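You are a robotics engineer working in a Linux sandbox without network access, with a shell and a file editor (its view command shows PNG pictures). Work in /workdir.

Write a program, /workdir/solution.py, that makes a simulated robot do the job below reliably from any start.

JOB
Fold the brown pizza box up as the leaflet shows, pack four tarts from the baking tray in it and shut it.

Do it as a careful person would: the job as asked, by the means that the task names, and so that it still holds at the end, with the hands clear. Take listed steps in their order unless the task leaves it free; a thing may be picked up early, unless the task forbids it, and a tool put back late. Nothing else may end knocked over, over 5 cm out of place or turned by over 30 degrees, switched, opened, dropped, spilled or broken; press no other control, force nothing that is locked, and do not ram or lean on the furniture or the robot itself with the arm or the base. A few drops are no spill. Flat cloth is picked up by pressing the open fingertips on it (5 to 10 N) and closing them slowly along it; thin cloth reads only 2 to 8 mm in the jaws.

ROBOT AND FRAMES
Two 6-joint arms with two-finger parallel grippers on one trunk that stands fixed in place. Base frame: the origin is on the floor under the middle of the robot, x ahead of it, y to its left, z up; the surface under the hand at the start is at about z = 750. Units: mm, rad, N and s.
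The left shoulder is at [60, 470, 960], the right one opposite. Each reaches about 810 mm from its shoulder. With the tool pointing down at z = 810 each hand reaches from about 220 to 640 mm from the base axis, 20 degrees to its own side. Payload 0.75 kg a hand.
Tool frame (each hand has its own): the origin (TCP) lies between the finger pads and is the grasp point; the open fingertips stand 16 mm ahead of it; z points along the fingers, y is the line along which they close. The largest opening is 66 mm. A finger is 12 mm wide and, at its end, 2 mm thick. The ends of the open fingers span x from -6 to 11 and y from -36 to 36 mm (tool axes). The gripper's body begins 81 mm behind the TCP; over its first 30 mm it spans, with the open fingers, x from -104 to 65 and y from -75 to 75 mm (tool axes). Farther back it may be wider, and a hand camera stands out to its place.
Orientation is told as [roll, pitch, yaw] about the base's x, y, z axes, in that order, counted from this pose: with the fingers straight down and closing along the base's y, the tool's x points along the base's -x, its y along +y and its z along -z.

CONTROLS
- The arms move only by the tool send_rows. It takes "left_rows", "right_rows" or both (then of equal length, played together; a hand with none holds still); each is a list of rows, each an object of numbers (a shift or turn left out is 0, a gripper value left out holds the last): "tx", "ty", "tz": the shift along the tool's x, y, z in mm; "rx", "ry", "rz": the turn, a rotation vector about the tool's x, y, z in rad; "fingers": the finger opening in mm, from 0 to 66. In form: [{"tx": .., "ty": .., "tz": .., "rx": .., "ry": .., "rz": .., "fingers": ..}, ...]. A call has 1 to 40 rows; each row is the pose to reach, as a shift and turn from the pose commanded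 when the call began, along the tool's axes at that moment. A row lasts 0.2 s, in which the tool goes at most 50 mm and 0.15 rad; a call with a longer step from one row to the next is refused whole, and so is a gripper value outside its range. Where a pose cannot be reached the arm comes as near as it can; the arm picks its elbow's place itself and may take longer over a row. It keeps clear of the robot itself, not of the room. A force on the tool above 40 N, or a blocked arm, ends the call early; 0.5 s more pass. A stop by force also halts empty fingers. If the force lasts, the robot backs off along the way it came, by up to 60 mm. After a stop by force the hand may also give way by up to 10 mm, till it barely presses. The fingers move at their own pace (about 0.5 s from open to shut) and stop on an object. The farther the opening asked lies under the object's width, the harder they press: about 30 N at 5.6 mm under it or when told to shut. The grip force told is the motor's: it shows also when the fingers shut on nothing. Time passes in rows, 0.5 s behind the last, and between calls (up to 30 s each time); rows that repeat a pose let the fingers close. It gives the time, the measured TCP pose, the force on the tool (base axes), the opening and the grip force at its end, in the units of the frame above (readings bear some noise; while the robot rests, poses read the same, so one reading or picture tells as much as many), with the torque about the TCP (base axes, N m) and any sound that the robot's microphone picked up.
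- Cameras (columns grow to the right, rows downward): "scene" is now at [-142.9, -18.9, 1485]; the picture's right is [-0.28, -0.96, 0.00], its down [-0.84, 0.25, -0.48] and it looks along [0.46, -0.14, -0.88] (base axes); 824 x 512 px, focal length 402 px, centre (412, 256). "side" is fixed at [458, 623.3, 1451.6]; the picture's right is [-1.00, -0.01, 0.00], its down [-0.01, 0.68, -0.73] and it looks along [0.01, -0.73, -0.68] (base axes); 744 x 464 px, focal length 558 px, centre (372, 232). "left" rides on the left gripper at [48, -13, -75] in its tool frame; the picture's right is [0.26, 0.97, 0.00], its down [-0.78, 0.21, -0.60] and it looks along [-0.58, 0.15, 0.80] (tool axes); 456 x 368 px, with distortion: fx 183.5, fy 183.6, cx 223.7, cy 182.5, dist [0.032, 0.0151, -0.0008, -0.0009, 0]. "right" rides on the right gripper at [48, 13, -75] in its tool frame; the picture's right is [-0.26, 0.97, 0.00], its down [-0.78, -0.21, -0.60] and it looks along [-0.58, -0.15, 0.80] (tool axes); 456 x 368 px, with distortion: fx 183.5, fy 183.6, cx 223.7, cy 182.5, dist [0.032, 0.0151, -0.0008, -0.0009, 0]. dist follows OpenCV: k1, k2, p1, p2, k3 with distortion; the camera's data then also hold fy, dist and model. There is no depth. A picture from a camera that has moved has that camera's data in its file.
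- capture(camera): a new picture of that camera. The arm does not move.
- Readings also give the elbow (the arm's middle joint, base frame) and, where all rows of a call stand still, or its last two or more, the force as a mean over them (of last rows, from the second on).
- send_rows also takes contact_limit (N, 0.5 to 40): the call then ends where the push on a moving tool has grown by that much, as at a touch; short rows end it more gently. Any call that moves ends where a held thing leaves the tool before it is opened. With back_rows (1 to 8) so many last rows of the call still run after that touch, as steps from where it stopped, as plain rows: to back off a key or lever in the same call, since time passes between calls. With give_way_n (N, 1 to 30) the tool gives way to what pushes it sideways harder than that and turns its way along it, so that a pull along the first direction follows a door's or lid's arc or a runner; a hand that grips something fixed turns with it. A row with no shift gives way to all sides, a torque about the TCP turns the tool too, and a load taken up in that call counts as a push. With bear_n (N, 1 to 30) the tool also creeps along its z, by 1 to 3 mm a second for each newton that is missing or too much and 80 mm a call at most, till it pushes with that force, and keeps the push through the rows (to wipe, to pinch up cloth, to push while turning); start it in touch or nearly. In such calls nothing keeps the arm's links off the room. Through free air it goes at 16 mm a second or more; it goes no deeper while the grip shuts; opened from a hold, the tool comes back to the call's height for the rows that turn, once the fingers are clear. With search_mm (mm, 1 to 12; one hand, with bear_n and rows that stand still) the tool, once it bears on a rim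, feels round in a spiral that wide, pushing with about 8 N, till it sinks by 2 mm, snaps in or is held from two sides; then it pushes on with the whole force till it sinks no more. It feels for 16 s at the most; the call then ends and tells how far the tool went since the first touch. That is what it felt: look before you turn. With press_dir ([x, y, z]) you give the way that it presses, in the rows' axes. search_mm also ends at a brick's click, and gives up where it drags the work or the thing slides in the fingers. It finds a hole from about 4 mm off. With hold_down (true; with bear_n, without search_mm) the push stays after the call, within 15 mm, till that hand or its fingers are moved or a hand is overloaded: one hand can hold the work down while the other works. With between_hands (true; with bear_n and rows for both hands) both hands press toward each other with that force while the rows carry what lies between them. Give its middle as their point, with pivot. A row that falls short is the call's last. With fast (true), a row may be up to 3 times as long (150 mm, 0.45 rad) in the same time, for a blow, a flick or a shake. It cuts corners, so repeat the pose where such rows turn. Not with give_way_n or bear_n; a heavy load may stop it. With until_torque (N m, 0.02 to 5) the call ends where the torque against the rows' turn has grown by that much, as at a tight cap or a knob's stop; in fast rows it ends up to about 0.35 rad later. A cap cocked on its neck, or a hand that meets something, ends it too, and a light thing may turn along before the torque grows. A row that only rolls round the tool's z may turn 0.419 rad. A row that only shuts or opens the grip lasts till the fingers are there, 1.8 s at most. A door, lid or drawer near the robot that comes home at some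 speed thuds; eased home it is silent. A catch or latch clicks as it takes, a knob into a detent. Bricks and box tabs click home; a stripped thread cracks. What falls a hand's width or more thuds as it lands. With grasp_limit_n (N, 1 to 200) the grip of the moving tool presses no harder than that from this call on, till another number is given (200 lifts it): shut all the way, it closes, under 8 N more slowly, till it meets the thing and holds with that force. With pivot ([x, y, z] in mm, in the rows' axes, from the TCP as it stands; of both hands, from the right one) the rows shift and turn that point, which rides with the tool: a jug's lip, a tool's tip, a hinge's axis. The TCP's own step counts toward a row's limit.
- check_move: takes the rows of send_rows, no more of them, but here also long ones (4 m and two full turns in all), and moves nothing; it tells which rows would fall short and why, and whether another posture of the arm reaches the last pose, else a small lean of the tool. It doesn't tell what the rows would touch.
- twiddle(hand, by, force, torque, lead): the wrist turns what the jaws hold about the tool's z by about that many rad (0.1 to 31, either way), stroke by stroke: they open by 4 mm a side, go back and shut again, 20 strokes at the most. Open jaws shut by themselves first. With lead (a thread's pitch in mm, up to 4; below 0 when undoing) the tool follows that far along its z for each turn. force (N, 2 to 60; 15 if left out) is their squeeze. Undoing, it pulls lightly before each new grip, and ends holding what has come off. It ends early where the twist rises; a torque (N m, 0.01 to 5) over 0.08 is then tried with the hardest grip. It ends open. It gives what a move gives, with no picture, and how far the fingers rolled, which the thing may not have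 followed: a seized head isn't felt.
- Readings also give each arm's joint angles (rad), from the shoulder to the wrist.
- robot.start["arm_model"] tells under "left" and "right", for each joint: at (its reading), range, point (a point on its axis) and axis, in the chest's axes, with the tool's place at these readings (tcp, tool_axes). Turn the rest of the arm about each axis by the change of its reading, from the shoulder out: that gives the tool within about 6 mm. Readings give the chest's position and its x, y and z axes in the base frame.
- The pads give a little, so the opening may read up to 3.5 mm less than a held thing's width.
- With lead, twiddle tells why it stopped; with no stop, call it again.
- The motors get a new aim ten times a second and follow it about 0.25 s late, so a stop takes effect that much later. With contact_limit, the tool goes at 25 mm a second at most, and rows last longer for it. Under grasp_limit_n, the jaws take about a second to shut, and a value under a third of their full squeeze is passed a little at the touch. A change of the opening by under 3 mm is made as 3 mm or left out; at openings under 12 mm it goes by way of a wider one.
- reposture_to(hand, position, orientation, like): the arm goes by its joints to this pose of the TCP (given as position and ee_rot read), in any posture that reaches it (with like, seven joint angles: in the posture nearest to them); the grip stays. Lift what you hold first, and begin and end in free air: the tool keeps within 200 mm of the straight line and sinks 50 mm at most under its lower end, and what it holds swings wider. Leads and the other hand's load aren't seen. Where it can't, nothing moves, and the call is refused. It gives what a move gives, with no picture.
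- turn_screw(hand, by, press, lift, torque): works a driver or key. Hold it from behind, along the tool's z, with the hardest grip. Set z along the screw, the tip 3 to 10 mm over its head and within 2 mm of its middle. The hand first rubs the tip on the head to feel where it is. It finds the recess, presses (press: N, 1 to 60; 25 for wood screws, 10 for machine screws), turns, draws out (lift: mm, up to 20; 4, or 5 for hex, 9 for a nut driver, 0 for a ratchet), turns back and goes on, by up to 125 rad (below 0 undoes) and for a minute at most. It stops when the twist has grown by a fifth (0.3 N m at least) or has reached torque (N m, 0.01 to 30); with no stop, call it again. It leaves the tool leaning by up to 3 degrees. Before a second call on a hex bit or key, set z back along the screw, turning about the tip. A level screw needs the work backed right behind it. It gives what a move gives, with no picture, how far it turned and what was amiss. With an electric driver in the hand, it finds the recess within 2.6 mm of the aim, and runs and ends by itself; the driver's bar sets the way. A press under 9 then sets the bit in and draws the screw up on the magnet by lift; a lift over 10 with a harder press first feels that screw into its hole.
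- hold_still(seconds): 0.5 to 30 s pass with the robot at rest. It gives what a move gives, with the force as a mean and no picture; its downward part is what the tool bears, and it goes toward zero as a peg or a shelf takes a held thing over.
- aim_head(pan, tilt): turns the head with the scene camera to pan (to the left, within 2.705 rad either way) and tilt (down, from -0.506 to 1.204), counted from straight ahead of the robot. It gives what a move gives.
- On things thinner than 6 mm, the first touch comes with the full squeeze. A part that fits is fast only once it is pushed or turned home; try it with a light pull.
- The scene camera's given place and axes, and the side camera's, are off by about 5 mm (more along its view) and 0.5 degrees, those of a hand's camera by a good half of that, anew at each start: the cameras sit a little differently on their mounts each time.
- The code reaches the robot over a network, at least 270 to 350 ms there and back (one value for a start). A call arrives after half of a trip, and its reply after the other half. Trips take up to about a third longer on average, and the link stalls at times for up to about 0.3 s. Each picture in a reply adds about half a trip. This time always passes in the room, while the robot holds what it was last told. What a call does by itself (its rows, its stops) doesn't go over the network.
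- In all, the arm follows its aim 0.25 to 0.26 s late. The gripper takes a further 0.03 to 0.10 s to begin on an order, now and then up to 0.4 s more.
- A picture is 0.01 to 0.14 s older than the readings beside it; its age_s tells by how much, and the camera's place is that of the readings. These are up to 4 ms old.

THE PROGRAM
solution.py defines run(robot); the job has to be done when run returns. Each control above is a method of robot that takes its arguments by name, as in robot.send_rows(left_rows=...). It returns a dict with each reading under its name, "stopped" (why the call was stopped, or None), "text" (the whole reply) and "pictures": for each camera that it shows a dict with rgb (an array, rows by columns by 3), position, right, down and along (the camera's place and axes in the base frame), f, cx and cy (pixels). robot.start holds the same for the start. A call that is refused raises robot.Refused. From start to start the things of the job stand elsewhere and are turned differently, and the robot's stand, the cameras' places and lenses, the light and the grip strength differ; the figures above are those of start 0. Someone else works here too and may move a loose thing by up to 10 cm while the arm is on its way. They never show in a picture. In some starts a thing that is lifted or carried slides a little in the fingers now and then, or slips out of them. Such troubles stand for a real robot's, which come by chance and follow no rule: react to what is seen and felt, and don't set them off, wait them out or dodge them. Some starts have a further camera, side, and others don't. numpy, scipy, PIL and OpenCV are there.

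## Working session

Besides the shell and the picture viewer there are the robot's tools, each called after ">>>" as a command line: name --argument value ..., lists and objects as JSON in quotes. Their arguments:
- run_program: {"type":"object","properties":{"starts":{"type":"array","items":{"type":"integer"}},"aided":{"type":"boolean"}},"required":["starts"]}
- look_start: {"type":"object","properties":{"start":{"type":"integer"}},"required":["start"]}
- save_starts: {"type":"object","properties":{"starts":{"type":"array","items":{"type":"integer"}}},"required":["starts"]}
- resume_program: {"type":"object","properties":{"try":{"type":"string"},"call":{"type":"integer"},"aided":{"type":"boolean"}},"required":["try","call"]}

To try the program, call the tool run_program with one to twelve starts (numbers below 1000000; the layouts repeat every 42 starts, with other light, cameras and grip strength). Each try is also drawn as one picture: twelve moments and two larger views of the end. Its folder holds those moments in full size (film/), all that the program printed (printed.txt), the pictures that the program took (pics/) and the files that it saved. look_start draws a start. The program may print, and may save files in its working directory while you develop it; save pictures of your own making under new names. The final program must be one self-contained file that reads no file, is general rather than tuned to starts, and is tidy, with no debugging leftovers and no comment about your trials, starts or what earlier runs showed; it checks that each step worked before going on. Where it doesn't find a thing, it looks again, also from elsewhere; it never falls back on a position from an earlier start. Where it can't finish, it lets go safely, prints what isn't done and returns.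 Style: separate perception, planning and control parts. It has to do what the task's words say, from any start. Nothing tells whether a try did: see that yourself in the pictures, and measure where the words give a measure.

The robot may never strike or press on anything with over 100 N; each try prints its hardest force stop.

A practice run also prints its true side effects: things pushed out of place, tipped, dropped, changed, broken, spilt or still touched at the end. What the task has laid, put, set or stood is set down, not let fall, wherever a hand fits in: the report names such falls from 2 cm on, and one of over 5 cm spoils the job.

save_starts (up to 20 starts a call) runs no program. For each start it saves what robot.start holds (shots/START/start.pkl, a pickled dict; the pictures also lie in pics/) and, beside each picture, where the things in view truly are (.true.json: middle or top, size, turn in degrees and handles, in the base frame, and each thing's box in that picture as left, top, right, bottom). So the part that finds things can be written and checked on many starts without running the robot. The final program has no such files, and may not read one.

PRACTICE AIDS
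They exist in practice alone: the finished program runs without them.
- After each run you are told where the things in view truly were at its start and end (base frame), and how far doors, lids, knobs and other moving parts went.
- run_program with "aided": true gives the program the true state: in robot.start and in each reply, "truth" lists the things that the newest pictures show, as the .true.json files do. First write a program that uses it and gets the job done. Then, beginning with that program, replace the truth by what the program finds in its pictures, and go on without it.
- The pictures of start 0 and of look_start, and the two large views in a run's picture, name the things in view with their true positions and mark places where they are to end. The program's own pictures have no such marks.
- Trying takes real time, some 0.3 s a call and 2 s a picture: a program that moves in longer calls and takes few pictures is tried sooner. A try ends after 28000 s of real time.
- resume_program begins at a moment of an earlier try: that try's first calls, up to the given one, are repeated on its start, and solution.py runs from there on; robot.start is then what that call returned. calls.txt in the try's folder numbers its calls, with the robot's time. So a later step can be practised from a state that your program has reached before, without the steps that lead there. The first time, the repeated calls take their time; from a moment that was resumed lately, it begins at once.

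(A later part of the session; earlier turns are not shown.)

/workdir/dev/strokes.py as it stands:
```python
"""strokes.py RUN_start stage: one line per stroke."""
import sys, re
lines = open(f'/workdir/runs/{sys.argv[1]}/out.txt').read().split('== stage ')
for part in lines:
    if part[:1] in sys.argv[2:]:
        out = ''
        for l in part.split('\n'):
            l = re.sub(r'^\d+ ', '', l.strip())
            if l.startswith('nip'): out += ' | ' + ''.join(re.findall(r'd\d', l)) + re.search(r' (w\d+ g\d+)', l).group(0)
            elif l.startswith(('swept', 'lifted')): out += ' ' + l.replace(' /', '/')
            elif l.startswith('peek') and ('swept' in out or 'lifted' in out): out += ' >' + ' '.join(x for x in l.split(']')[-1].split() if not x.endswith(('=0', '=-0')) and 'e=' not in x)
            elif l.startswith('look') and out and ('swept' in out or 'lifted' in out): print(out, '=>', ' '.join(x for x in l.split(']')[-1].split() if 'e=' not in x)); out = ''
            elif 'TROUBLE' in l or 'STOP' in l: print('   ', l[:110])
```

```bash
cd /workdir && cat src/d_plan.py
```

```text
# ==========================================================================
# Planning: places and steps, in the box frame unless said otherwise
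# ==========================================================================

# A tip frame, the opening, the force to push with and how far along the tool's y that force acts.
Step = namedtuple('Step', 'tip fingers push lever', defaults=(None, np.zeros(3), 0.0))
PRESS, HARDEST_PRESS, HOVER, OVER_LID = 14.0, 35.0, 70.0, 280.0

PARKS = {'left': shift(300, 420, 980) @ turn(z=-15) @ DOWN, 'right': shift(280, -580, 1030) @ turn(z=-20) @ DOWN}
LOW_VIEW = shift(-20, -120, 140) @ turn(z=90) @ DOWN
HIGH_VIEW = shift(10, -115, OVER_LID) @ turn(z=-90) @ DOWN
PACKING_VIEW = shift(-10, 0, 150) @ turn(z=60) @ DOWN
SURVEYS = {
    'right': [shift(0, -130, 140) @ turn(z=90) @ DOWN,
              shift(-130, -150, 110) @ turn(x=30) @ DOWN,
              shift(-30, -40, 140) @ turn(z=-70) @ turn(x=30) @ DOWN,
              shift(-70, -60, 90) @ turn(z=90) @ turn(x=35) @ DOWN],
    'left': [shift(0, 150, 140) @ turn(x=-20) @ turn(z=-90) @ DOWN,
             shift(-70, 90, 130) @ turn(x=-25) @ DOWN,
             shift(-30, 110, 110) @ turn(x=-35) @ turn(z=-50) @ DOWN]}


def downward(force):
    return np.array([0, 0, -force])


def above(tip, rises, fingers=None):
    return [Step(shift(z=rise) @ tip, fingers) for rise in rises]


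def behind(tip, distances, fingers=None):
    return [Step(tip @ shift(z=-distance), fingers) for distance in distances]


def pressing(tip, forces):
    return [Step(tip, None, downward(force)) for force in forces]


def between(start, end, count):
    """Folds on the way from one set to another."""
    return [{**start, **{name: start.get(name, 0.0) * (1 - share) + angle * share for name, angle in end.items()}}
            for share in np.linspace(0, 1, count)]


def rest_after(angle):
    """Where a crease comes to rest after it was held at this angle."""
    return 0.64 * angle - 6.5


# ---- where the box is worked on (base frame) ----

def first_station(box, edge):
    """The nearest place where the flat blank's near side lies on the table and within reach."""
    x = np.clip(box[0, 3], max(edge + 160, 420), max(edge + 160, 500))
    y = np.clip(box[1, 3], -420, math.sqrt(max(450 ** 2 - (x - 60) ** 2, 140 ** 2)) - 470)
    return shift(x, y, TABLE) @ turn(z=heading(box))


def folding_station(edge, tarts):
    return shift(max(edge + 150, 420), min(-290, min(tart[1] for tart in tarts) - 280), TABLE)


def shared_station(edge, tarts):
    """A place that both hands reach, clear of the tarts."""
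    x = np.clip(edge + 100, 365, 402)
    return shift(x, np.clip(min(tart[1] for tart in tarts) - 210, -213 - 0.75 * (402 - x), -205), TABLE)


# ---- the walls ----

def crease_frame(name):
    """A panel's crease in the flat blank's coordinates, with y toward the panel."""
    panel = PANELS[name]
    return shift(*panel.crease) @ turn(z=math.degrees(math.atan2(panel.axis[1], panel.axis[0])))


DRAG_GRIP = shift(-30, -20, CARD) @ turn(z=90) @ DOWN
CARRY_GRIP = crease_frame('near side') @ shift(z=CARD / 2) @ turn(x=-5) @ shift(z=WALL - 16) @ DOWN

# What is folded by pinching: each hinge's share of the fold, its crease and length, how far in
# from the crease a fingertip may press, the angle that it should rest at and the angle to bend it to.
Flap = namedtuple('Flap', 'hinges crease length inset rest goal')
FLAPS = {
    'near side': Flap({'near side': 1}, crease_frame('near side'), WALL, 54, 83, 156),
    'far side': Flap({'far side': 1}, crease_frame('far side'), WALL, 54, 83, 156),
    'inner wall': Flap({'top': 0.08, 'inner': 0.92}, shift(0, 145.5), 46.0, 42, 84, 172),
    'front wall': Flap({'front': 1}, crease_frame('front'), 54.5, 54, 25, 76),
}
DRAGS = (5.0, 8.0, 2.0)


def folded(flap, angle):
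    return {hinge: share * angle for hinge, share in flap.hinges.items()}


# The hand's yaw on each ear before it is folded, which leaves the wrist room to twist it.
EARS = {'far back ear': 90, 'near back ear': -90, 'near front ear': 90, 'far front ear': -90}


def ear_grip(name, folds, radius=30.0, depth=15.0):
    """The tip frame that holds an ear by its faces from above."""
    side = PANELS[name].parent
    x, y = PANELS[side].crease[0], PANELS[name].crease[1]
    upright = shift(x, y + math.copysign(radius, y), WALL - depth) @ turn(z=EARS[name]) @ DOWN
    return panel_frames(folds)[name] @ inv(panel_frames({side: 90})[name]) @ upright


class Pinch:
    """Steps for folding a flap whose parent panel lies on the table: the inner fingertip presses on
    the parent, inset from the crease, while the outer one works the flap.  The whole hand also drags
    inward, which relieves the inner fingertip.  The crease frame lies on the table with y toward the flap."""
    GAP, SQUEEZE, LEVEL, FIRM = 6.0, 7.0, -3.0, 23.0

    def __init__(self, flap, flipped, angle, drag=0.0):
        self.crease, self.length, self.goal, self.angle, self.drag = flap.crease, flap.length, flap.goal, angle, drag
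        self.reach = flap.length * cos(min(angle, 90)) + CARD / 2 * sin(angle)
        self.inset = min(flap.inset, OPEN - self.reach - self.GAP)
        self.flip = turn(z=180 * flipped)
        self.sign = -1 if flipped else 1
        self.reached, self.way_back = angle, []

    def step(self, roll, width, press=PRESS, rise=0.0, drag=0.0):
        tilt = width * sin(roll) + CARD
        anchor = shift(0, -self.inset, CARD - min(tilt, 0) + 3.2 * sin(max(roll, 0)) + rise)
        tip = self.crease @ anchor @ turn(x=roll) @ shift(0, width / 2) @ DOWN @ self.flip
        push = self.crease[:3, :3] @ (0, -drag, -press)
        return Step(tip, width, push, -self.sign * width / 2 * np.clip(tilt, -1, 1))

    def above(self, height):
        return self.step(0, OPEN, 0, height).tip

    def rolls(self):
        return [self.step(roll, 50).tip for roll in range(0, 49, 4)]

    def near(self, roll):
        return [self.step(roll, OPEN, 0, rise) for rise in (40, 18, 9, 7)]

    def land(self, roll):
        return [self.step(roll, OPEN, 0, rise) for rise in (4, 2, 0.5)] + [self.step(roll, OPEN, press) for press in (5, 10, PRESS)]

    def nip(self):
        return self.reach + self.inset - self.SQUEEZE

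    def anchor(self, tip, width):
        """Takes over where the fingers, at this tip frame and opening, have nipped the flap's edge."""
        inner = apply(inv(self.crease) @ tip, (0, -self.sign * width / 2, 0))[1]
        self.inset = max(width - self.reach + 0.095 * self.length * sin(self.angle), 4)
        self.crease = self.crease @ shift(y=inner + self.inset)

    def stuck(self, roll):
        """The opening and the flap's angle at this roll, if the nipped edge sticks on the outer finger."""
        depth = self.length * sin(self.angle)
        rise = min(depth + self.inset * sin(roll), self.length)
        width = math.sqrt(self.length ** 2 - rise ** 2) + self.inset * cos(roll) - 0.095 * depth
        return width, roll + math.degrees(math.asin(rise / self.length))

    def lift(self, start, end):
        """Rolls the hand about the firmly pressed inner tip, with the grip left as it is."""
        self.reached, self.way_back = self.stuck(end)[1], np.linspace((end, self.stuck(end)[0]), (20, OPEN), 5)
        return [self.step(roll, self.stuck(roll)[0], self.FIRM, drag=self.drag)._replace(fingers=None)
                for roll in np.linspace(start, end, int((end - start) / 2) + 2)[1:]]

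    def fold(self, roll):
        """The nipped edge sticks on the outer finger while the hand rolls about the inner tip.  Once the
        flap is steep enough to slide on the finger, the outer tip sweeps it round the crease."""
        stuck, goal, sweeps = self.stuck, self.goal, self.goal > 115
        end = next((now for now in np.arange(roll + 2, 46) if stuck(now)[1] > (now + 55 if sweeps else goal)), 46)
        rolls = np.linspace(roll + 2, end, int((end - roll) / 4.5) + 2)
        steps = [self.step(now, stuck(now)[0], drag=self.drag) for now in rolls]
        if self.angle < 40:
            steps = [step._replace(fingers=max(stuck(end)[0] - self.SQUEEZE, 0)) for step in steps]
        last, self.reached = (end, stuck(end)[0]), stuck(end)[1]
        if end == 46 or not sweeps:
            self.way_back = np.linspace(last, (min(end, 20), OPEN), 6)
            return steps
        radius = min(0.6 * self.length, 0.62 * self.inset)

        def on_arc(at):
            x, z = self.inset + radius * cos(at) + CARD / 2 * sin(at), radius * sin(at) - CARD * cos(at)
            return math.degrees(math.atan2(z, x)), math.hypot(x, z)

        path = list(np.linspace(last, on_arc(115), 7)[1:]) + [on_arc(at) for at in np.linspace(115, goal, 6)[1:]]
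        self.reached, self.way_back = goal, [on_arc(at) for at in np.linspace(goal, 100, 6)]
        return steps + [self.step(*place, drag=self.drag * share) for place, share in zip(path, np.linspace(1, 0, len(path)))]

    def release(self, opening):
        """The hand eases off and rolls back before it lifts, as a steeply rolled fingertip may have dug into the card."""
        steps = [self.step(*self.way_back[0], PRESS / 2)._replace(fingers=None)] * 2
        for roll, width in self.way_back[1:]:
            opening = min(width, opening + 6)
            steps.append(self.step(roll, opening, PRESS / 2))
        steps += [self.step(roll, opening, 0, rise)._replace(fingers=None) for rise in (2, 8, 15)]
        for share in np.linspace(0, 1, 5)[1:]:
            steps.append(self.step(roll * (1 - 0.4 * share), opening + (OPEN - opening) * share, 0, 16 + 8 * share))
        return steps + [self.step(0.45 * roll, OPEN, 0, 45), self.step(0.3 * roll, OPEN, 0, 70)]


class RollOver:
    """The left hand's steps for rolling the inner wall over the ears while the box is held down.  The hand leans
    outward: its lower fingertip pushes the front wall upright, then the upper one presses the inner wall round."""
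    UPRIGHT, OUTER, INNER, TORQUE, PLACE = 88.0, 35.0, 30.0, 130.0, -58.0
    HOOKED = {'front': UPRIGHT, 'top': 52, 'inner': 88}

    def __init__(self, folds):
        self.folds = folds

    def hand(self, lower_tip, width, lean, back=0.0):
        return shift(*lower_tip) @ turn(x=-lean) @ shift(self.PLACE, -width / 2, back) @ DOWN

    def wall_push(self, angle, torque=0.0, gap=0.0, back=0.0):
        wall = panel_frames({'front': angle})['front']
        lean = np.interp(angle, (40, self.UPRIGHT), (45, 32))
        tip = self.hand(apply(wall, (0, 91.5 + self.OUTER, 0)) + (0, gap, 0), OPEN, lean, back)
        return Step(tip, OPEN, wall[:3, 2] * torque / self.OUTER, OPEN / 2)

    def approach(self):
        return [self.wall_push(self.folds['front'], 0, 22, back) for back in (75, 40, 15, 0, 0)]

    def raise_wall(self):
        start = self.folds['front']
        return [self.wall_push(start, 0, 10)] + [self.wall_push(angle, min(3.5 * (angle - start), self.TORQUE))
                                                 for angle in np.linspace(start, self.UPRIGHT, 12)]

    def wall_turn(self, share, clear=0.0):
        folds = between({**self.folds, 'front': self.UPRIGHT}, self.HOOKED, 101)[round(100 * share)]
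        upper = apply(panel_frames(folds)['inner'], (0, 146.4 + self.INNER, 0))
        lean, span = 32, 94 - upper[1]
        lower = upper + (0, span, -span * sin(lean) / cos(lean))
        push = np.array([0, np.interp(share, (0, 0.6), (-4, -1)), np.interp(share, (0, 0.4, 1), (0, -7, -11))])
        width = span / cos(lean) + clear
        return Step(self.hand(lower, width, lean), width, push, -width / 2 * min(3 * share, 1))

    def reach_over(self):
        return [self.wall_turn(0, clear) for clear in (20, 15, 10, 5)]

    def turn_over(self, start, end):
        return [self.wall_turn(share) for share in np.linspace(start, end, 7)]

    @staticmethod
    def release(tip):
        return [Step(tip @ shift(z=-back), width) for width, back in ((30, 0), (36, 10), (42, 30), (55, 60), (OPEN, 90))]


PIN = shift(0, -45, CARD) @ turn(x=15) @ turn(z=90) @ DOWN
RIDGE = shift(-55, 75, 49) @ turn(x=-40) @ DOWN
WALL_LOCKED = {'front': 90, 'top': 84, 'inner': 96, 'near side': 89, 'far side': 89,
               'near front ear': 90, 'far front ear': 90}
WALL_SPRUNG = {'front': 53, 'top': 33, 'inner': 83}


def astride(width, height, gap=0.0):
    """The right hand astride the front wall, with the outer fingertip this gap outside it."""
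    return Step(shift(56, 93 + gap - width / 2, height) @ turn(y=13) @ DOWN, width)


# ---- the lid ----

FRONT_GRIP = shift(45, 88.5, 28) @ DOWN
SIDE_GRIP = shift(-86.5, 33, 30) @ turn(x=-45) @ turn(z=-90) @ DOWN
LID_BENT, LID_STANDING, LID_LAID_BACK = {'back': 52, 'lid': 74}, {'back': 46, 'lid': 40}, {'back': 42, 'lid': 25}

# Twists of a panel on the lid, best first: where along its crease the hand holds it,
# the hand's lean along that crease and the angle to bend it to.
Twist = namedtuple('Twist', 'name place lean goal')
TWISTS = {'far wing': [Twist('far wing', -281, 57, 154), Twist('far wing', -279, 74, 120)],
          'near wing': [Twist('near wing', -283, -62, 154)],
          'flap': [Twist('flap', 0, 0, 100)]}
LEAST_REST = {'far wing': 80, 'near wing': 80, 'flap': 40}


def tipping(angles):
    """Steps that tip the box backward by its front wall, so that the back wall bends against the table."""
    hinge = shift(0, -91.5, CARD / 2)
    return [Step(hinge @ turn(x=angle) @ inv(hinge) @ FRONT_GRIP, None, downward(min(5, angle / 5))) for angle in angles]


def tab_grip(how, flipped, folds, radius=27.0):
    """The tip frame that holds a wing or the flap by its faces, this far from its crease."""
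    crease = panel_frames(folds)['lid'] @ shift(0, how.place) @ crease_frame(how.name) @ shift(z=CARD / 2)
    return (crease @ turn(x=folds.get(how.name, 0.0) - 90) @ shift(z=radius) @ turn(y=how.lean)
            @ DOWN @ turn(z=180 * flipped))


def twisting(how, flipped, folds):
    """Tip frames that bend a wing or the flap, and those that bring it back to where it rests."""
    bent = {how.name: how.goal} | (LID_LAID_BACK if how.name == 'flap' else {})
    rested = between(folds, bent, 11)[1] | {how.name: rest_after(how.goal)}
    return [[tab_grip(how, flipped, each) for each in way]
            for way in (between(folds, bent, 24), between(folds | bent, rested, 10))]


# ---- shutting ----

SHUT = {'back': 89, 'lid': 93, 'flap': 87}
HALF_SHUT = {'back': 90, 'lid': 68}
SHUTTING_X = -20.0


def on_lid(flipped, back, lid, lean, gap):
    """The tip frame with one fingertip on the lid, 55 mm from its crease, and the other behind the back wall."""
    spot = apply(panel_frames({'back': back, 'lid': lid})['lid'], (SHUTTING_X, -194.5, 0))
    return shift(*spot) @ shift(0, -gap) @ turn(x=lean) @ shift(0, -OPEN / 2 - 1) @ turn(z=180 * flipped) @ DOWN


def lowering(flipped, folds):
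    """Steps that bring the back wall upright and the lid down till its flap hangs before the front wall."""
    start = folds['back'], folds['lid']
    way = np.array([(*start, 50, 25), (*start, 50, 0), (max(start[0], 65), max(start[1], 55), 45, -2),
                    (85, max(start[1], 62), 40, -3), (90, 68, 37, -3)])
    return [Step(on_lid(flipped, *(a + share * (b - a))), None, np.array([0, 1.5, -leg]) * (leg > 0))
            for leg, (a, b) in enumerate(zip(way, way[1:])) for share in np.linspace(0, 1, 6)[1:]]


def lid_press(flipped, angle, force):
    return [Step(on_lid(flipped, 90, angle, 37 - (angle - 68) * 0.85, -3), None, np.array([0, 1.5, -force]))] * 3


def horn(y, z, push=0.0):
    """The left hand's shut fingers as a slope that guides the flap in behind the front wall."""
    return Step(shift(SHUTTING_X, y + 2, z) @ turn(x=-38) @ DOWN, 0.0, np.array([0, -push, 0]))


def guiding(height):
    """Steps that push the flap's edge, which hangs at this height, in over the front wall."""
    way = [(104, height, 0), (96, height - 2, 1), (90, height - 5, 2), (90, height - 5, 2), (83, height - 8, 3),
           (77, height - 11, 3), (77, height - 11, 3), (75, 64, 3), (75, 59, 3), (75, 55, 3), (75, 55, 3)]
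    return [horn(*place) for place in way]


# ---- the tarts ----

TART_PLACES = [(-31, -25), (31, -25), (31, 36), (-31, 36)]
TART_IN_BOX = CARD + TART_HEIGHT
TART_CARRIED, TART_OVER_WALL = TART_HEIGHT + 32, TART_HEIGHT + 60


def tart_grip(middle, yaw, lean=0.0):
    """The tip frame that holds a tart by its rim, given the middle of its top."""
    return shift(*middle) @ turn(z=yaw) @ turn(y=-lean) @ DOWN @ shift(z=14)


def in_box(box, tart):
    return np.abs(apply(inv(box), tart)[:2]).max() < 80


def beside_box(box, tart):
    x, y, _ = apply(inv(box), tart)
    return y > 105 or (y > -60 and abs(x) > 105)


def free_place(packed):
    """The next place in the box, given the places of the tarts that are in it."""
    def gap(place):
        return min([np.linalg.norm(tart[:2] - place) for tart in packed], default=np.inf)

    spare = [(x, y) for y in range(-35, 46, 5) for x in range(-45, 46, 5)]
    return next((place for place in TART_PLACES if gap(place) > 2 * TART_RADIUS + 2), None) or max(spare, key=gap)


def handover_places(box, edge, tray_places, tarts):
    """Where a tart can be put down for the other hand (base frame): free places on the tray, then on the table."""
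    table = [np.array([x, y, TABLE + TART_HEIGHT]) for x in np.arange(edge + 35, 560, 10) for y in range(-110, 140, 10)]
    table = [place for place in table if all(np.linalg.norm(place - other) > 100 for other in tray_places)]
    table.sort(key=lambda place: np.linalg.norm(place[:2] - (380, -20)))
    return [place for place in tray_places + table
            if apply(inv(box), place)[1] > 148 and all(np.linalg.norm(place - tart) > 70 for tart in tarts)]


def straight(a, b, fingers=None, pace=18.0):
    change = untwist(inv(a) @ b)
    count = int(max(np.linalg.norm(change[:3]) / pace, np.linalg.norm(change[3:]) / 6)) + 1
    return [Step(blend(a, b, share), fingers) for share in np.arange(1, count + 1) / count]
```

```bash
cd /workdir && ls runs/071_start14 | head -20 && ls runs/ | tail -8 && cat dev/ed.py dev/build.py && cat src/b_box.py
```

```text
calls.txt
film
film.png
log.pkl
out.txt
pics
printed.txt
solution.py
state_0.pkl
state_1.pkl
state_2.pkl
state_3.pkl
state_4.pkl
state_5.pkl
state_6.pkl
state_7.pkl
state_8.pkl
state_9.pkl
state_end.pkl
069_start0
070_start6
071_start1
071_start10
071_start14
071_start17
071_start3
071_start8
import glob
def rep(a, b, count=1):
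    hits = [p for p in sorted(glob.glob('/workdir/src/*.py')) if a in open(p).read()]
    assert len(hits) == 1, (len(hits), a)
    s = open(hits[0]).read(); assert count == 0 or s.count(a) == count, (s.count(a), a)
    open(hits[0], 'w').write(s.replace(a, b))
def between(a, b, new):
    hits = [p for p in sorted(glob.glob('/workdir/src/*.py')) if a in open(p).read()]
    assert len(hits) == 1, (len(hits), a)
    s = open(hits[0]).read(); i = s.index(a); j = s.index(b, i + 1) if b else len(s)
    open(hits[0], 'w').write(s[:i] + new + s[j:])
"""build.py: the final program.  build.py dev [extra.py] [RUN_startN:stage ...] [NAME=VALUE ...]: with the harness."""
import sys, glob, base64, pickle, py_compile, time, re
text = ''.join(open(p).read() for p in sorted(glob.glob('/workdir/src/*.py')))
if len(sys.argv) > 1:
    states, extra = [], ''
    for a in sys.argv[2:]:
        if a.endswith('.py'): extra += open(a).read()
        elif '=' in a: extra += a + '\n'
        else:
            run, name = a.split(':'); d = glob.glob(f'/workdir/runs/{run}')[0]; blob = open(f'{d}/state_{name}.pkl', 'rb').read()
            states.append(base64.b64encode(blob)); print('resume', d.split('/')[-1], 'call', pickle.loads(blob)['n'])
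    text += f'\nSTATES = {states!r}\n' + open('/workdir/dev/harness.py').read() + extra
else:
    text = ''.join(l for l in text.splitlines(True) if not l.rstrip().endswith('#D'))
open('/workdir/solution.py', 'w').write(text)
py_compile.compile('/workdir/solution.py', doraise=True); print(time.strftime('%H:%M'))


# ==========================================================================
# The box: panels of the flat blank, each hinged to its parent
# ==========================================================================

CARD = 2.8
WALL = 48.0
SIDES = {'near': -1, 'far': 1}
Panel = namedtuple('Panel', 'parent crease axis outline')


def mirrored(outline):
    return [(-x, y) for x, y in outline[::-1]]


def blank_panels():
    def across(parent, crease, way, half):
        return Panel(parent, (0, crease), (way, 0), half + mirrored(half))

    panels = {
        'floor': across(None, 0, 1, [(86.5, -91.5), (86.5, 91.5)]),
        'front': across('floor', 91.5, 1, [(86.5, 91.5), (86.5, 139.5)]),
        'top': across('front', 139.5, 1, [(82.5, 139.5), (82.5, 146.4)]),
        'inner': across('top', 146.4, 1, [(82.5, 146.4), (82.5, 191.5), (64, 191.5),
                                          (62, 194), (31, 194), (29, 191.5)]),
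        'back': across('floor', -91.5, -1, [(86.5, -139.5), (86.5, -91.5)]),
        'lid': across('back', -139.5, -1, [(82, -312), (82, -139.5)]),
        'flap': across('lid', -312, -1, [(66, -350), (77, -312)]),
    }
    for name, sign in SIDES.items():
        place = list if sign > 0 else mirrored
        side = name + ' side'
        panels[side] = Panel('floor', (86.5 * sign, 0), (0, -sign), place(
            [(86.5, -88), (134.5, -88), (134.5, 88), (86.5, 88)]))
        panels[name + ' front ear'] = Panel(side, (0, 88), (1, 0), place(
            [(89.5, 88), (133, 88), (133, 128), (120, 146.5), (89.5, 146.5)]))
        panels[name + ' back ear'] = Panel(side, (0, -88), (-1, 0), place(
            [(89.5, -142), (120, -142), (133, -124), (133, -88), (89.5, -88)]))
        panels[name + ' wing'] = Panel('lid', (82 * sign, 0), (0, -sign), place(
            [(82, -303), (121, -291), (121, -187), (109, -168), (95, -153), (82, -147)]))
    return panels


PANELS = blank_panels()
SLOTS = [[(x - 18, 82), (x - 18, 87), (x + 18, 87), (x + 18, 82)] for x in (47, -47)]


def panel_frames(folds):
    """For each panel, the map from the flat blank's coordinates to the box frame."""
    frames = {None: np.eye(4)}
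    for name, panel in PANELS.items():
        hinge = np.array([*panel.crease, CARD / 2])
        rotation = turn(*np.multiply(panel.axis, folds.get(name, 0.0)))[:3, :3]
        frames[name] = frames[panel.parent] @ pose(rotation, hinge - rotation @ hinge)
    del frames[None]
    return frames


def edge_samples(gap=5.0):
    """Rows of panel number, place and direction along all edges of the blank."""
    rows = []
    for number, (name, panel) in enumerate(PANELS.items()):
        for outline in [panel.outline] + (SLOTS if name == 'floor' else []):
            corners = np.array(outline, float)
            for a, b in zip(corners, np.roll(corners, -1, 0)):
                count = int(np.linalg.norm(b - a) / gap + 0.1)
                rows += [(number, *(a + (i + 0.5) / count * (b - a)), *unit(b - a)) for i in range(count)]
    return np.array(rows)


EDGES = edge_samples()


def ray_hits(frames, eye, points):
    """Per panel and point, where the ray through the point meets the panel: 1 at the point, inf if never."""
    hits = np.full((len(PANELS), len(points)), np.inf)
    for number, (name, panel) in enumerate(PANELS.items()):
        back = inv(frames[name])
        start = apply(back, eye)
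        way = apply(back, points) - start
        with np.errstate(all='ignore'):
            share = (CARD / 2 - start[2]) / way[:, 2]
            spot = start + share[:, None] * way
        met = (share > 0) & inside(panel.outline, spot)
        for slot in SLOTS if name == 'floor' else []:
            met &= ~inside(slot, spot)
        hits[number, met] = share[met]
    return hits
```

View /workdir/runs/071_start14/film.png

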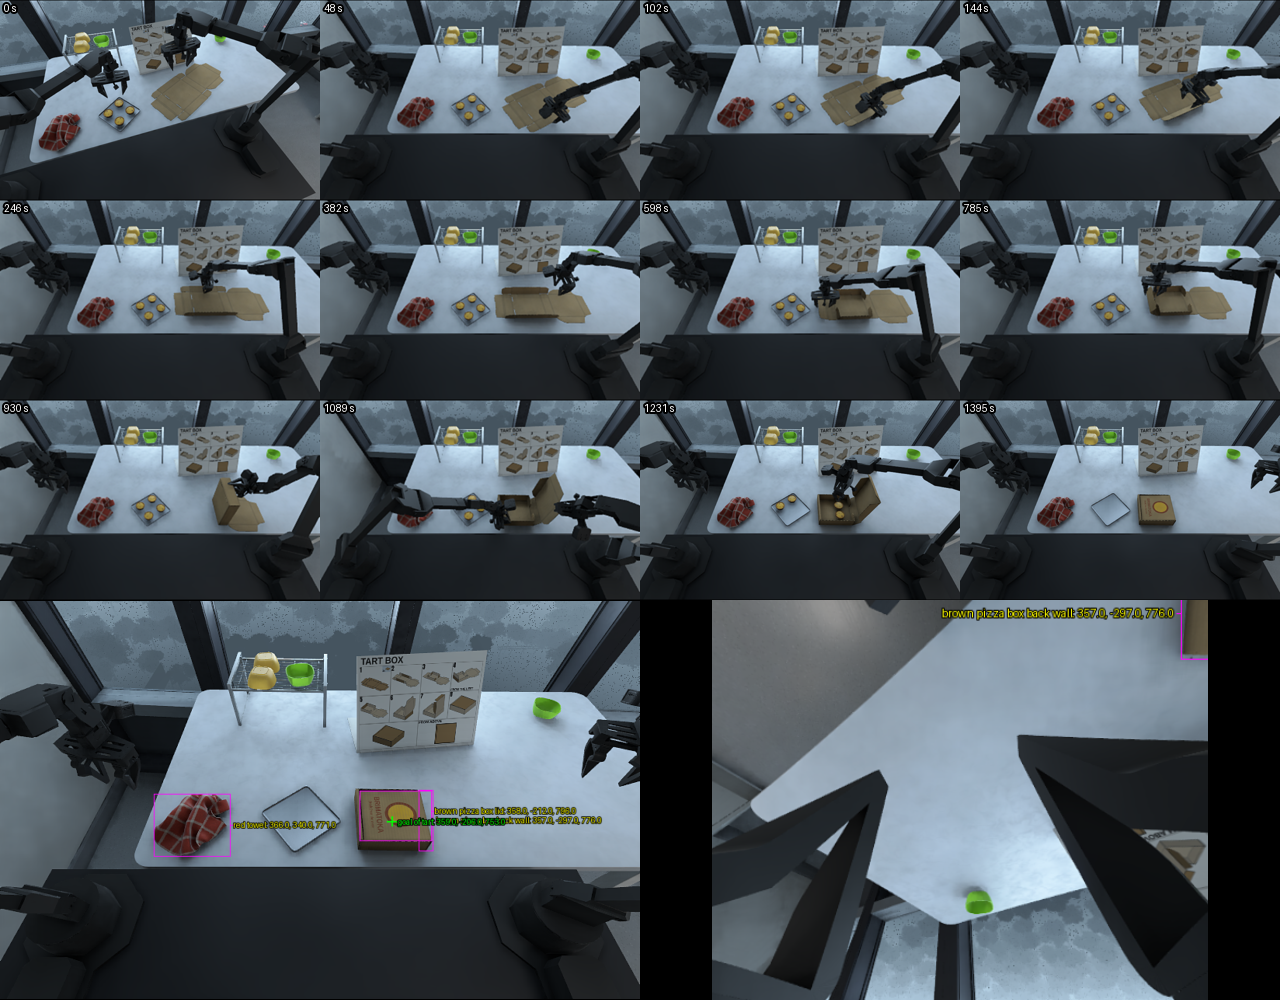

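```bash
cd /workdir && cat dev/harness.py && cat dev/log.sh && cat dev/dry.py
```

```text
import pickle, base64, time, builtins, traceback
_out = open('out.txt', 'w') if not globals().get('DRY') else None
def print(*a):
    builtins.print(*a, file=_out, flush=True)
NAMES = {'right side': 'near side', 'left side': 'far side', 'right front ear': 'near front ear', 'left front ear': 'far front ear',
         'right back ear': 'near back ear', 'left back ear': 'far back ear', 'front wall': 'front', 'wall top': 'top', 'inner wall': 'inner',
         'back wall': 'back', 'lid': 'lid', 'lid flap': 'flap', 'right lid wing': 'near wing', 'left lid wing': 'far wing'}
def f1(v): return '[' + ' '.join('%.1f' % x for x in np.ravel(v)) + ']'
def f0(v): return '[' + ' '.join('%.0f' % x for x in np.ravel(v)) + ']'
def short(n): return ''.join(w[0] for w in n.split()) if ' ' in n else n
SC, LOOKS, SEEN = [], [], set()
class Spy:
    def __init__(s, robot, n):
        s.robot, s.n, s.start, s.truth, s.Refused, s.last = robot, n, robot.start, robot.start.get('truth', []), robot.Refused, robot.start; s.time = robot.start.get('time', 0)
    def __getattr__(s, name):
        f = getattr(s.robot, name)
        def call(**k):
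            r = f(**k); s.n += 1
            if r.get('truth') and r.get('pictures'): s.truth = r['truth']
            s.last = r; s.time = r.get('time', s.time)
            for line in r['text'].split('\n'):
                if ('heard' in line or 'short' in line) and name != 'capture': print('   TEXT', s.n, line[:200])
            return r
        return call
    def true_folds(s):
        return {NAMES.get(t['name'][16:], t['name']): t['now'] for t in s.truth if 'now' in t}
    def true_box(s):
        b = [t for t in s.truth if t['name'] == 'brown pizza box']
        return shift(b[0]['centre'][0], b[0]['centre'][1], 750) @ turn(z=b[0]['yaw'] - 180) if b else None
    def true_tarts(s): return [np.array(t['centre']) for t in s.truth if t['name'] == 'tart']
def xyh(b): return f0([*b[:2, 3], heading(b)]) if b is not None else ''
class Dev(Bench):
    def look(s, arm, spread=8.0):
        before = dict(box=s.box, shape=dict(s.shape.__dict__), cal=pickle.dumps(arm.calibration.__dict__ | {'chain': None}), guesses=s.guesses, spread=spread, joints=arm.joints(), arm=arm.name, width=arm.reading('width'))
        folds = dict(s.folds)
        try:
            fit = Bench.look(s, arm, spread)
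        finally:
            LOOKS.append(dict(before, n=s.robot.n, pic=s.robot.last['pictures'].get(arm.name), truth=s.robot.true_folds(), tbox=s.robot.true_box(), after=(s.box, dict(s.folds)), mount=arm.calibration.mount))
        tf = s.robot.true_folds()
        names = [n for n in PANELS if abs(s.folds.get(n, 0) - tf.get(n, s.folds.get(n, 0))) > 7 or abs(s.folds.get(n, 0) - folds.get(n, 0)) > 3]
        print(s.robot.n, 'look%s %d/%d s%.0f' % (arm.name[0].upper(), fit.matched, fit.missed, fit.surprise), xyh(s.box), 'z%.0f' % (s.box[2, 3] - 750), 'T' + xyh(s.robot.true_box()),
              ' '.join('%s=%.0f(%s)' % (short(n), s.folds.get(n, 0), '%.0f' % tf[n] if n in tf else '?') for n in names))
        return fit
    def peek(s, tag='', cam='right'):
        if not PEEK: return
        s.robot.capture(camera=cam)
        print(s.robot.n, 'peek', xyh(s.robot.true_box()), ' '.join('%s=%.0f' % (short(n), v) for n, v in sorted(s.robot.true_folds().items()) if abs(v - s.folds.get(n, 0)) > 7 or short(n) in tag.split()))
    def tell(s, tag, box=None, arm=None):
        if box is not None: return print(s.robot.n, tag, xyh(box), 'T' + xyh(s.robot.true_box()))
        arm = arm or s.right; frame = s.box if arm.box is None else arm.box
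        T = inv(frame) @ arm.tip(); A = inv(frame) @ arm.tip(arm.aim)
        print(s.robot.n, tag, 'tip', f0(T[:3, 3]), 'err', f0((T - A)[:3, 3]), 'F', f0(frame[:3, :3].T @ arm.reading('force')), 'w%.0f g%.0f' % (arm.reading('width'), arm.reading('grasp_force')))
    def tips(s, p, tag):
        R = s.right; C = R.box @ p.crease; T = inv(C) @ R.tip(); w = R.reading('width')
        a, b = apply(T, [(0, -p.sign * w / 2, 0), (0, p.sign * w / 2, 0)])
        print(s.robot.n, tag, 'in', f0(a[1:]), '/%.0f' % p.inset, 'out', f0(b[1:]), 'w%.0f g%.0f' % (w, R.reading('grasp_force')), 'F', f0(C[:3, :3].T @ R.reading('force')))
    def tell_tart(s, arm, near, tart):
        T = s.robot.true_tarts()
        print(s.robot.n, 'tart', arm.name, f0(near[:2]), None if tart is None else f1(tart[:2]), 'T' + f0(min(T, key=lambda t: np.linalg.norm(t - near))) if T else '', SC[-6:]); SC.clear()
    def tell_packed(s):
        b = s.robot.true_box()
        print(s.robot.n, 'packed', *[f0(t[:2]) for t in s.packed], SC[-6:], 'T', *[f0(apply(inv(b), t)) for t in s.robot.true_tarts() if b is not None]); SC.clear()
    def tell_trouble(s, e):
        print(s.robot.n, 'TROUBLE', str(e)[:150], ' < '.join('%s:%d' % (f.name, f.lineno) for f in traceback.extract_tb(e.__traceback__)[::-1] if f.name not in ('carry_out', 'repeat', '<lambda>', 'send', 'follow', 'work')))
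        s.peek('', 'scene'); s.troubles = getattr(s, 'troubles', 0) + 1
        if s.troubles >= MAX_TROUBLES: raise KeyboardInterrupt
    def save(s, name):
        arms = {a.name: {k: v for k, v in a.__dict__.items() if k not in ('robot', 'chain', 'calibration', 'reply', 'other')} | {'reply': {k: v for k, v in a.reply.items() if k not in ('pictures', 'truth', 'arm_model', 'text')}, 'chain': a.chain.__dict__,
                'calibration': {k: v for k, v in a.calibration.__dict__.items() if k != 'chain'}} for a in (s.right, s.left)}
        pickle.dump(dict(n=s.robot.n, time=s.robot.time, eyes={k: p['position'] for k, p in s.robot.last.get('pictures', {}).items()}, arms=arms, job={k: v for k, v in s.__dict__.items() if k not in ('robot', 'right', 'left', 'shape', 'troubles')}, shape=s.shape.__dict__), open(f'state_{name}.pkl', 'wb'))
PEEK, MAX_TROUBLES, LAST = True, 4, 99
def exp(bench):
    for number in range(getattr(bench, 'stage', 0), min(len(STAGES), LAST + 1)):
        bench.stage = number; bench.save(number); name, stage = STAGES[number]
        print('== stage', number, name, 'call', bench.robot.n, 't%.0f' % bench.robot.time)
        if carry_out(bench, stage):
            builtins.print('FAILED', name); print('FAILED', name); return
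    bench.stage = number + 1; bench.save(number + 1); print('== DONE call', bench.robot.n, 't%.0f' % bench.robot.time); bench.peek('back lid flap', 'scene')
def run(robot):
    if STATES:
        sts = [pickle.loads(base64.b64decode(b)) for b in STATES]
        st = min(sts, key=lambda st: match_state(st, robot.start))
        spy = Spy(robot, st['n']); job = Dev.__new__(Dev); job.__dict__.update(st['job']); job.robot = spy; job.shape = Shape(**st['shape'])
        for name, d in st['arms'].items():
            a = Arm.__new__(Arm); a.__dict__.update(d); a.robot = spy
            a.chain = Chain.__new__(Chain); a.chain.__dict__.update(d['chain'])
            a.calibration = Calibration.__new__(Calibration); a.calibration.__dict__.update(d['calibration'], chain=a.chain)
            setattr(job, name, a)
        job.right.other, job.left.other = job.left, job.right
    else:
        job = Dev(Spy(robot, 0))
    t = time.time()
    try:
        exp(job)
    except KeyboardInterrupt:
        print('GAVE UP')
    except Failure as e:
        print('FAILURE', e, ' < '.join('%s:%d' % (f.name, f.lineno) for f in traceback.extract_tb(e.__traceback__)[::-1]))
    except Exception as e:
        print(traceback.format_exc()); builtins.print('CRASH', e)
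    finally:
        job.save('end'); pickle.dump(dict(looks=LOOKS), open('log.pkl', 'wb')); print('real %.0f s' % (time.time() - t))
def match_state(st, start):
    if 'time' in start: return abs(st['time'] - start['time'])
    return min(np.linalg.norm(np.subtract(p['position'], st['eyes'].get(k, (9999, 0, 0)))) for k, p in start['pictures'].items())
#!/bin/bash
# log.sh RUN_startN [from-stage] [to-stage]: the log without the looks that changed nothing
grep -v "^[0-9]* look[RL].*] $" /workdir/runs/$1/out.txt | sed -e 's/lookR.*T\[[^]]*\]/look/' | cut -c1-170 | sed -n "/stage ${2:-0}/,/stage ${3:-99}/p"
"""Dry run of solution.py (dev build) against a kinematic stand-in to catch slips of the pen and poses out of reach."""
import pickle, sys, numpy as np, json, glob, os
g = {'DRY': 1}; exec(open('/workdir/solution.py').read(), g); shift, turn, apply, inv = (g[k] for k in ('shift', 'turn', 'apply', 'inv'))
S = sys.argv[1]; st = pickle.load(open('/workdir/shots/%s/start.pkl' % S, 'rb'))
truth = [t for f in glob.glob('/workdir/shots/%s/pics/*.true.json' % S) for t in json.load(open(f))['things']]
loose = [np.array([*p, 774.0]) for p in np.unique([t['centre'][:2] for t in truth if t['name'] == 'tart'], axis=0)]
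rng = np.random.default_rng(int(S)); least = {}
class Fake:
    class Refused(Exception): pass
    def __init__(s):
        s.start = dict(st, truth=truth); s.t = 0; s.r = dict(s.start)
        s.K = {h: g['Chain'](st['arm_model'][h], np.array(st['chest position'])) for h in ('left', 'right')}
        s.q = {h: s.K[h].zero.copy() for h in s.K}; s.cmd = {h: s.K[h].tool for h in s.K}; s.w = {h: 66. for h in s.K}; s.tart = False
        if g.get('STATES'):
            for h, d in pickle.loads(g['base64'].b64decode(g['STATES'][0]))['arms'].items():
                s.K[h].__dict__.update(d['chain']); s.q[h] = d['aim']; s.cmd[h] = d['sent'] if d['sent'] is not None else s.K[h].tool
    def reply(s):
        r = dict(s.r, stopped=None, text='click', time=s.t)
        for h in s.K:
            T = s.cmd[h]; r[h + '_position'] = T[:3, 3]; r[h + '_ee_rot'] = g['Rotation'].from_matrix((T @ g['DOWN'])[:3, :3]).as_euler('xyz')
            r[h + '_joint angles'] = np.insert(s.q[h], 2, 0); r[h + '_width'] = max(s.w[h], 50 * s.tart)
        return r
    def go(s, h, T):
        s.cmd[h] = T; s.q[h], miss = s.K[h].solve(T, s.q[h]); lo, hi = s.K[h].limits.T
        if miss > 1 or (s.q[h] < lo).any() or (s.q[h] > hi).any() or s.q[h][2] < 0.35 or abs(s.q[h][4]) < 0.1:
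            where = ' '.join(f.name for f in g['traceback'].extract_stack() if f.filename == '<string>' and f.name not in ('run', 'exp', 'carry_out', 'call', 'send', 'follow', 'work', 'repeat', '<lambda>'))
            if where not in least: print(S, '!! edge', h, np.round(s.q[h], 2), '%.0f' % miss, where)
            least[where] = 1
    def reposture_to(s, hand, position, orientation):
        s.go(hand, g['pose'](g['Rotation'].from_euler('xyz', orientation).as_matrix() @ g['DOWN'][:3, :3], position)); s.t += 1.5; return s.reply()
    def send_rows(s, **k):
        if 'grasp_limit_n' in k: s.tart = k['grasp_limit_n'] < 6
        for h in s.K:
            rows = k.get(h + '_rows'); A = s.cmd[h]; L = A
            for row in rows or []:
                T = A @ g['twist']([row['tx'], row['ty'], row['tz'], *np.degrees([row['rx'], row['ry'], row['rz']])])
                d = g['untwist'](g['inv'](L) @ T); assert np.linalg.norm(d[:3]) <= 50 and np.linalg.norm(d[3:]) <= 8.59, d
                assert 0 <= row.get('fingers', 0) <= 66, row
                s.go(h, T); L = T; s.w[h] = row.get('fingers', s.w[h]); s.t += .2
        s.t += .9; return s.reply()
    def capture(s, camera): s.t += .4; return {'pictures': {camera: s.start['pictures'][camera]}, 'text': ''}
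    def hold_still(s, seconds): s.t += seconds; return s.reply()
    def aim_head(s, **k): return s.reply()
def look(s, arm, spread=8):
    s.robot.capture(camera='right'); s.shape = s.shape.guessing(s.guesses[-1], 5); s.guesses = [{}]; arm.box = s.box; return g['Fit'](0, 0, 0, 99, 0, 0)
B = g['Bench']; B.look = look
B.note_tarts = lambda s, view: setattr(s, 'tarts', list(loose))
g['find_tarts'] = lambda v, c: loose + inside
g['fit_tart'] = lambda v, c, m: m
inside = []
_put, _pick = g['put'], g['pick']
def pick(bench, arm, tart, lean):
    _pick(bench, arm, tart, lean); loose[:] = [t for t in loose if np.linalg.norm(t - tart) > 9]; arm.bench = bench
def put(arm, way):
    _put(arm, way); t = (way[-1] @ shift(z=-14))[:3, 3]; (inside if arm.name == 'right' else loose).append(t); del arm.bench
    if len(sys.argv) > 2: print('put', arm.name, t.round())
g['put'], g['pick'] = put, pick
_p = g['print']
g['print'] = lambda *a: _p(S, *a) if len(sys.argv) > 2 or any(k in str(x) for x in a for k in ('Traceback', 'FAIL', 'TROUBLE')) else None
g['Arm'].correct_push = lambda *a: False
g['Arm'].load = lambda s: (15.0, 0.0)

_init = g['Calibration'].__init__
def init(s, *a):
    _init(s, *a); s.state[:6] = rng.normal(size=6) * [0.3, .5, 1, 2, 2, 2]
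g['Calibration'].__init__ = init
os.chdir('/tmp'); f = Fake(); g['run'](f); print(S, 'sim time %.0f' % f.t)
```

```bash
cd /workdir && python3 dev/strokes.py 071_start17 1 | head -40; python3 dev/strokes.py 071_start3 1 | head -40; python3 dev/strokes.py 071_start10 1 | head -40
```

```text
 | d5 w59 g8 lifted in [-11 3]/11 out [39 28] w56 g14 F [-2 9 28] >ns=36 => ns=12(14)
 | d5 w56 g8 swept 68 in [-10 3]/10 out [22 34] w44 g0 F [-2 5 25] > => 
    STOP 55 stopped in row 12 (right hand): the held thing left the tool; the comm [-1.6, -1.2, 9.3]
 | d8 w58 g10 swept 70 in [-19 4]/12 out [11 33] w42 g0 F [-1 6 10] >ns=23 => ns=30(23)
 | d8 w56 g8 swept 94 in [-21 5]/16 out [8 33] w40 g10 F [-2 8 19] >ns=66 => ns=36(30)
    STOP 79 stopped in row 20 (right hand): the force on the tool passed its limit [-1.9, -1.9, 3.8]
    TROUBLE the right arm was stopped in row 20 (right hand): the force on the tool passed its limit at 43 N (the 
    STOP 106 stopped in row 1 (right hand): the held thing left the tool; the comma [-0.6, -0.4, 5.9]
 | d8 w55 g6 | d5 w56 g8 swept 156 in [-23 3]/19 out [-12 12] w14 g0 F [-1 0 24] >ns=111 => ns=69(64)
 swept 156 in [-41 3]/41 out [-22 16] w23 g2 F [-1 1 24] >ns=137 => ns=83(81)
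 | d5 w60 g8 lifted in [-12 3]/12 out [26 21] w42 g0 F [-1 6 16] >fs=10 ns=81 => fs=7(10)
 | d5 w62 g10 swept 67 in [-17 3]/15 out [15 35] w45 g0 F [1 2 17] >fs=21 => fs=15(20)
 | d5 w57 g11 swept 73 in [-12 4]/12 out [18 34] w43 g5 F [-1 6 16] >fs=67 => fs=35(33)
 | d5 w57 g9 swept 156 in [-21 3]/20 out [-12 11] w12 g0 F [1 -3 10] >fs=112 => fs=64(61)
 swept 156 in [-36 5]/37 out [-19 16] w20 g4 F [0 1 11] >fs=136 => fs=82(80)
 | d5 w59 g9 lifted in [-3 3]/11 out [41 26] w50 g12 F [-2 11 25] >ns=33 => ns=13(13)
 | d5 w59 g10 swept 71 in [-13 4]/13 out [18 33] w42 g0 F [0 2 19] > => 
 | d8 w58 g10 swept 74 in [-18 4]/13 out [14 35] w44 g6 F [-1 4 23] >ns=54 => ns=27(23)
 | d8 w55 g7 swept 87 in [-17 4]/14 out [12 31] w40 g10 F [-1 5 23] >ns=69 => ns=35(34)
 | d8 w55 g9 swept 156 in [-26 3]/18 out [3 29] w39 g14 F [-4 5 30] >ns=70 => ns=41(39)
 swept 156 in [-28 3]/23 out [-17 12] w14 g4 F [1 -3 22] >ns=131 => ns=78(77)
 | d5 w61 g8 lifted in [-14 5]/13 out [28 25] w48 g0 F [-2 7 20] >fs=11 front=1 ns=77 => fs=9(11)
 | d5 w59 g10 swept 66 in [-14 5]/12 out [19 37] w46 g2 F [1 -1 22] >fs=55 => fs=20(25)
 | d5 w59 g10 swept 82 in [-14 6]/15 out [15 34] w41 g0 F [-0 3 14] >fs=82 => fs=44(41)
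    STOP 153 stopped in row 16 (right hand): the held thing left the tool; the comm [2.1, 0.5, 0.5]
 swept 156 in [-24 5]/24 out [-14 13] w13 g1 F [1 3 5] >fs=110 => fs=68(64)
    STOP 174 stopped in row 13 (right hand): the held thing left the tool; the comm [1.9, 0.0, 2.1]
 swept 156 in [-44 5]/41 out [-25 18] w22 g0 F [0 2 9] >fs=112 => fs=72(69)
 swept 156 in [-45 6]/44 out [-25 20] w25 g4 F [2 1 9] >fs=137 => fs=83(80)
 | d5 w58 g11 lifted in [-9 4]/10 out [40 28] w55 g11 F [0 7 26] >ns=35 => ns=15(14)
    STOP 38 stopped in row 12 (right hand): the held thing left the tool; the comm [-0.8, 0.0, 8.6]
 | d5 w58 g10 swept 73 in [-17 5]/13 out [14 35] w43 g0 F [-2 10 17] >ns=60 => ns=34(32)
    STOP 51 stopped in row 11 (right hand): the held thing left the tool; the comm [0.8, -0.7, 8.5]
    STOP 55 stopped in row 1 (right hand): the held thing left the tool; the comma [-0.1, 1.1, 5.8]
 | d5 w56 g8 swept 101 in [-23 5]/18 out [1 28] w32 g7 F [-0 8 16] >ns=86 => ns=52(49)
 swept 156 in [-27 4]/29 out [-12 14] w18 g4 F [-1 3 26] >ns=139 => ns=83(82)
 | d5 w60 g11 lifted in [-16 3]/12 out [23 22] w43 g0 F [-0 5 20] >fs=10 ns=82 => fs=8(10)
    STOP 102 stopped in row 12 (right hand): the held thing left the tool; the comm [-1.4, -1.7, 3.8]
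 | d5 w60 g12 swept 67 in [-15 5]/13 out [16 36] w44 g0 F [-0 5 10] >fs=24 => fs=18(24)
 | d5 w56 g6 swept 76 in [-16 4]/12 out [12 32] w40 g0 F [-1 4 14] >fs=29 => 
 | d8 w57 g8 swept 79 in [-19 5]/13 out [10 32] w40 g0 F [1 5 15] >fs=71 => fs=35(36)
 | d8 w56 g6 swept 156 in [-20 5]/19 out [-12 12] w11 g2 F [1 -3 11] >fs=121 => fs=73(70)
 swept 156 in [-42 4]/44 out [-24 16] w22 g1 F [2 -7 14] >fs=114 => 
```

```bash
cd /workdir && dev/log.sh 071_start1 7 | head -70
```

```text
== stage 7 packing the tarts call 532 t1227
536 packed [0.29, 0.26, 0.22, 0.28, 0.28, 0.22] T [114 467 14] [24 389 14] [30 472 14] [108 383 14]
540 tart left [398 186] [397.6 185.8] T[401 188 764] [0.26, 0.22, 0.4, 0.4, 0.27, 0.26]
542 tart left [398 186] [398.2 185.7] T[401 188 764] [0.38, 0.37, 0.26, 0.25]
545 gripped tip [30 386 9] err [2 0 -0] F [-0 1 1] w45 g2
553 tart right [384 -22] [383.1 -22.1] T[383 -16 760] [0.42, 0.32, 0.28]
555 tart right [384 -22] [383.0 -22.4] T[383 -16 760] [0.4, 0.3, 0.28]
558 gripped tip [15 183 8] err [0 -0 -2] F [1 1 2] w45 g3
565 packed [-28 -25] [0.28, 0.28, 0.27] T [-29 -23 13] [108 383 14] [30 472 14] [114 467 14]
569 tart left [480 178] [480.9 177.4] T[484 179 764] [0.31, 0.26, 0.22, 0.32, 0.31]
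571 tart left [480 178] [480.3 177.9] T[484 179 764] [0.33, 0.31]
574 gripped tip [116 379 12] err [3 0 1] F [-2 1 1] w45 g3
582 tart right [386 -24] [386.1 -25.0] T[386 -19 760] [0.42, 0.32]
584 tart right [386 -26] [386.3 -25.3] T[386 -19 760] [0.41, 0.3]
587 gripped tip [17 178 6] err [-1 -2 -4] F [1 -1 1] w0 g5
587 TROUBLE the fingers missed a tart pick:1721 < pack:1765 < pack_tarts:1913
588 peek [363 -200 -2] 
592 TROUBLE a pose is out of the right arm's reach route:1191 < travel:1207 < move:1263 < park:1272 < clear_hands:1366
593 peek [363 -200 -2] 
596 TROUBLE a pose is out of the right arm's reach route:1191 < travel:1207 < move:1263 < park:1272 < clear_hands:1366
597 peek [363 -200 -2] 
600 TROUBLE a pose is out of the right arm's reach route:1191 < travel:1207 < move:1263 < park:1272 < clear_hands:1366
601 peek [363 -200 -2] 
GAVE UP
real 931 s
```

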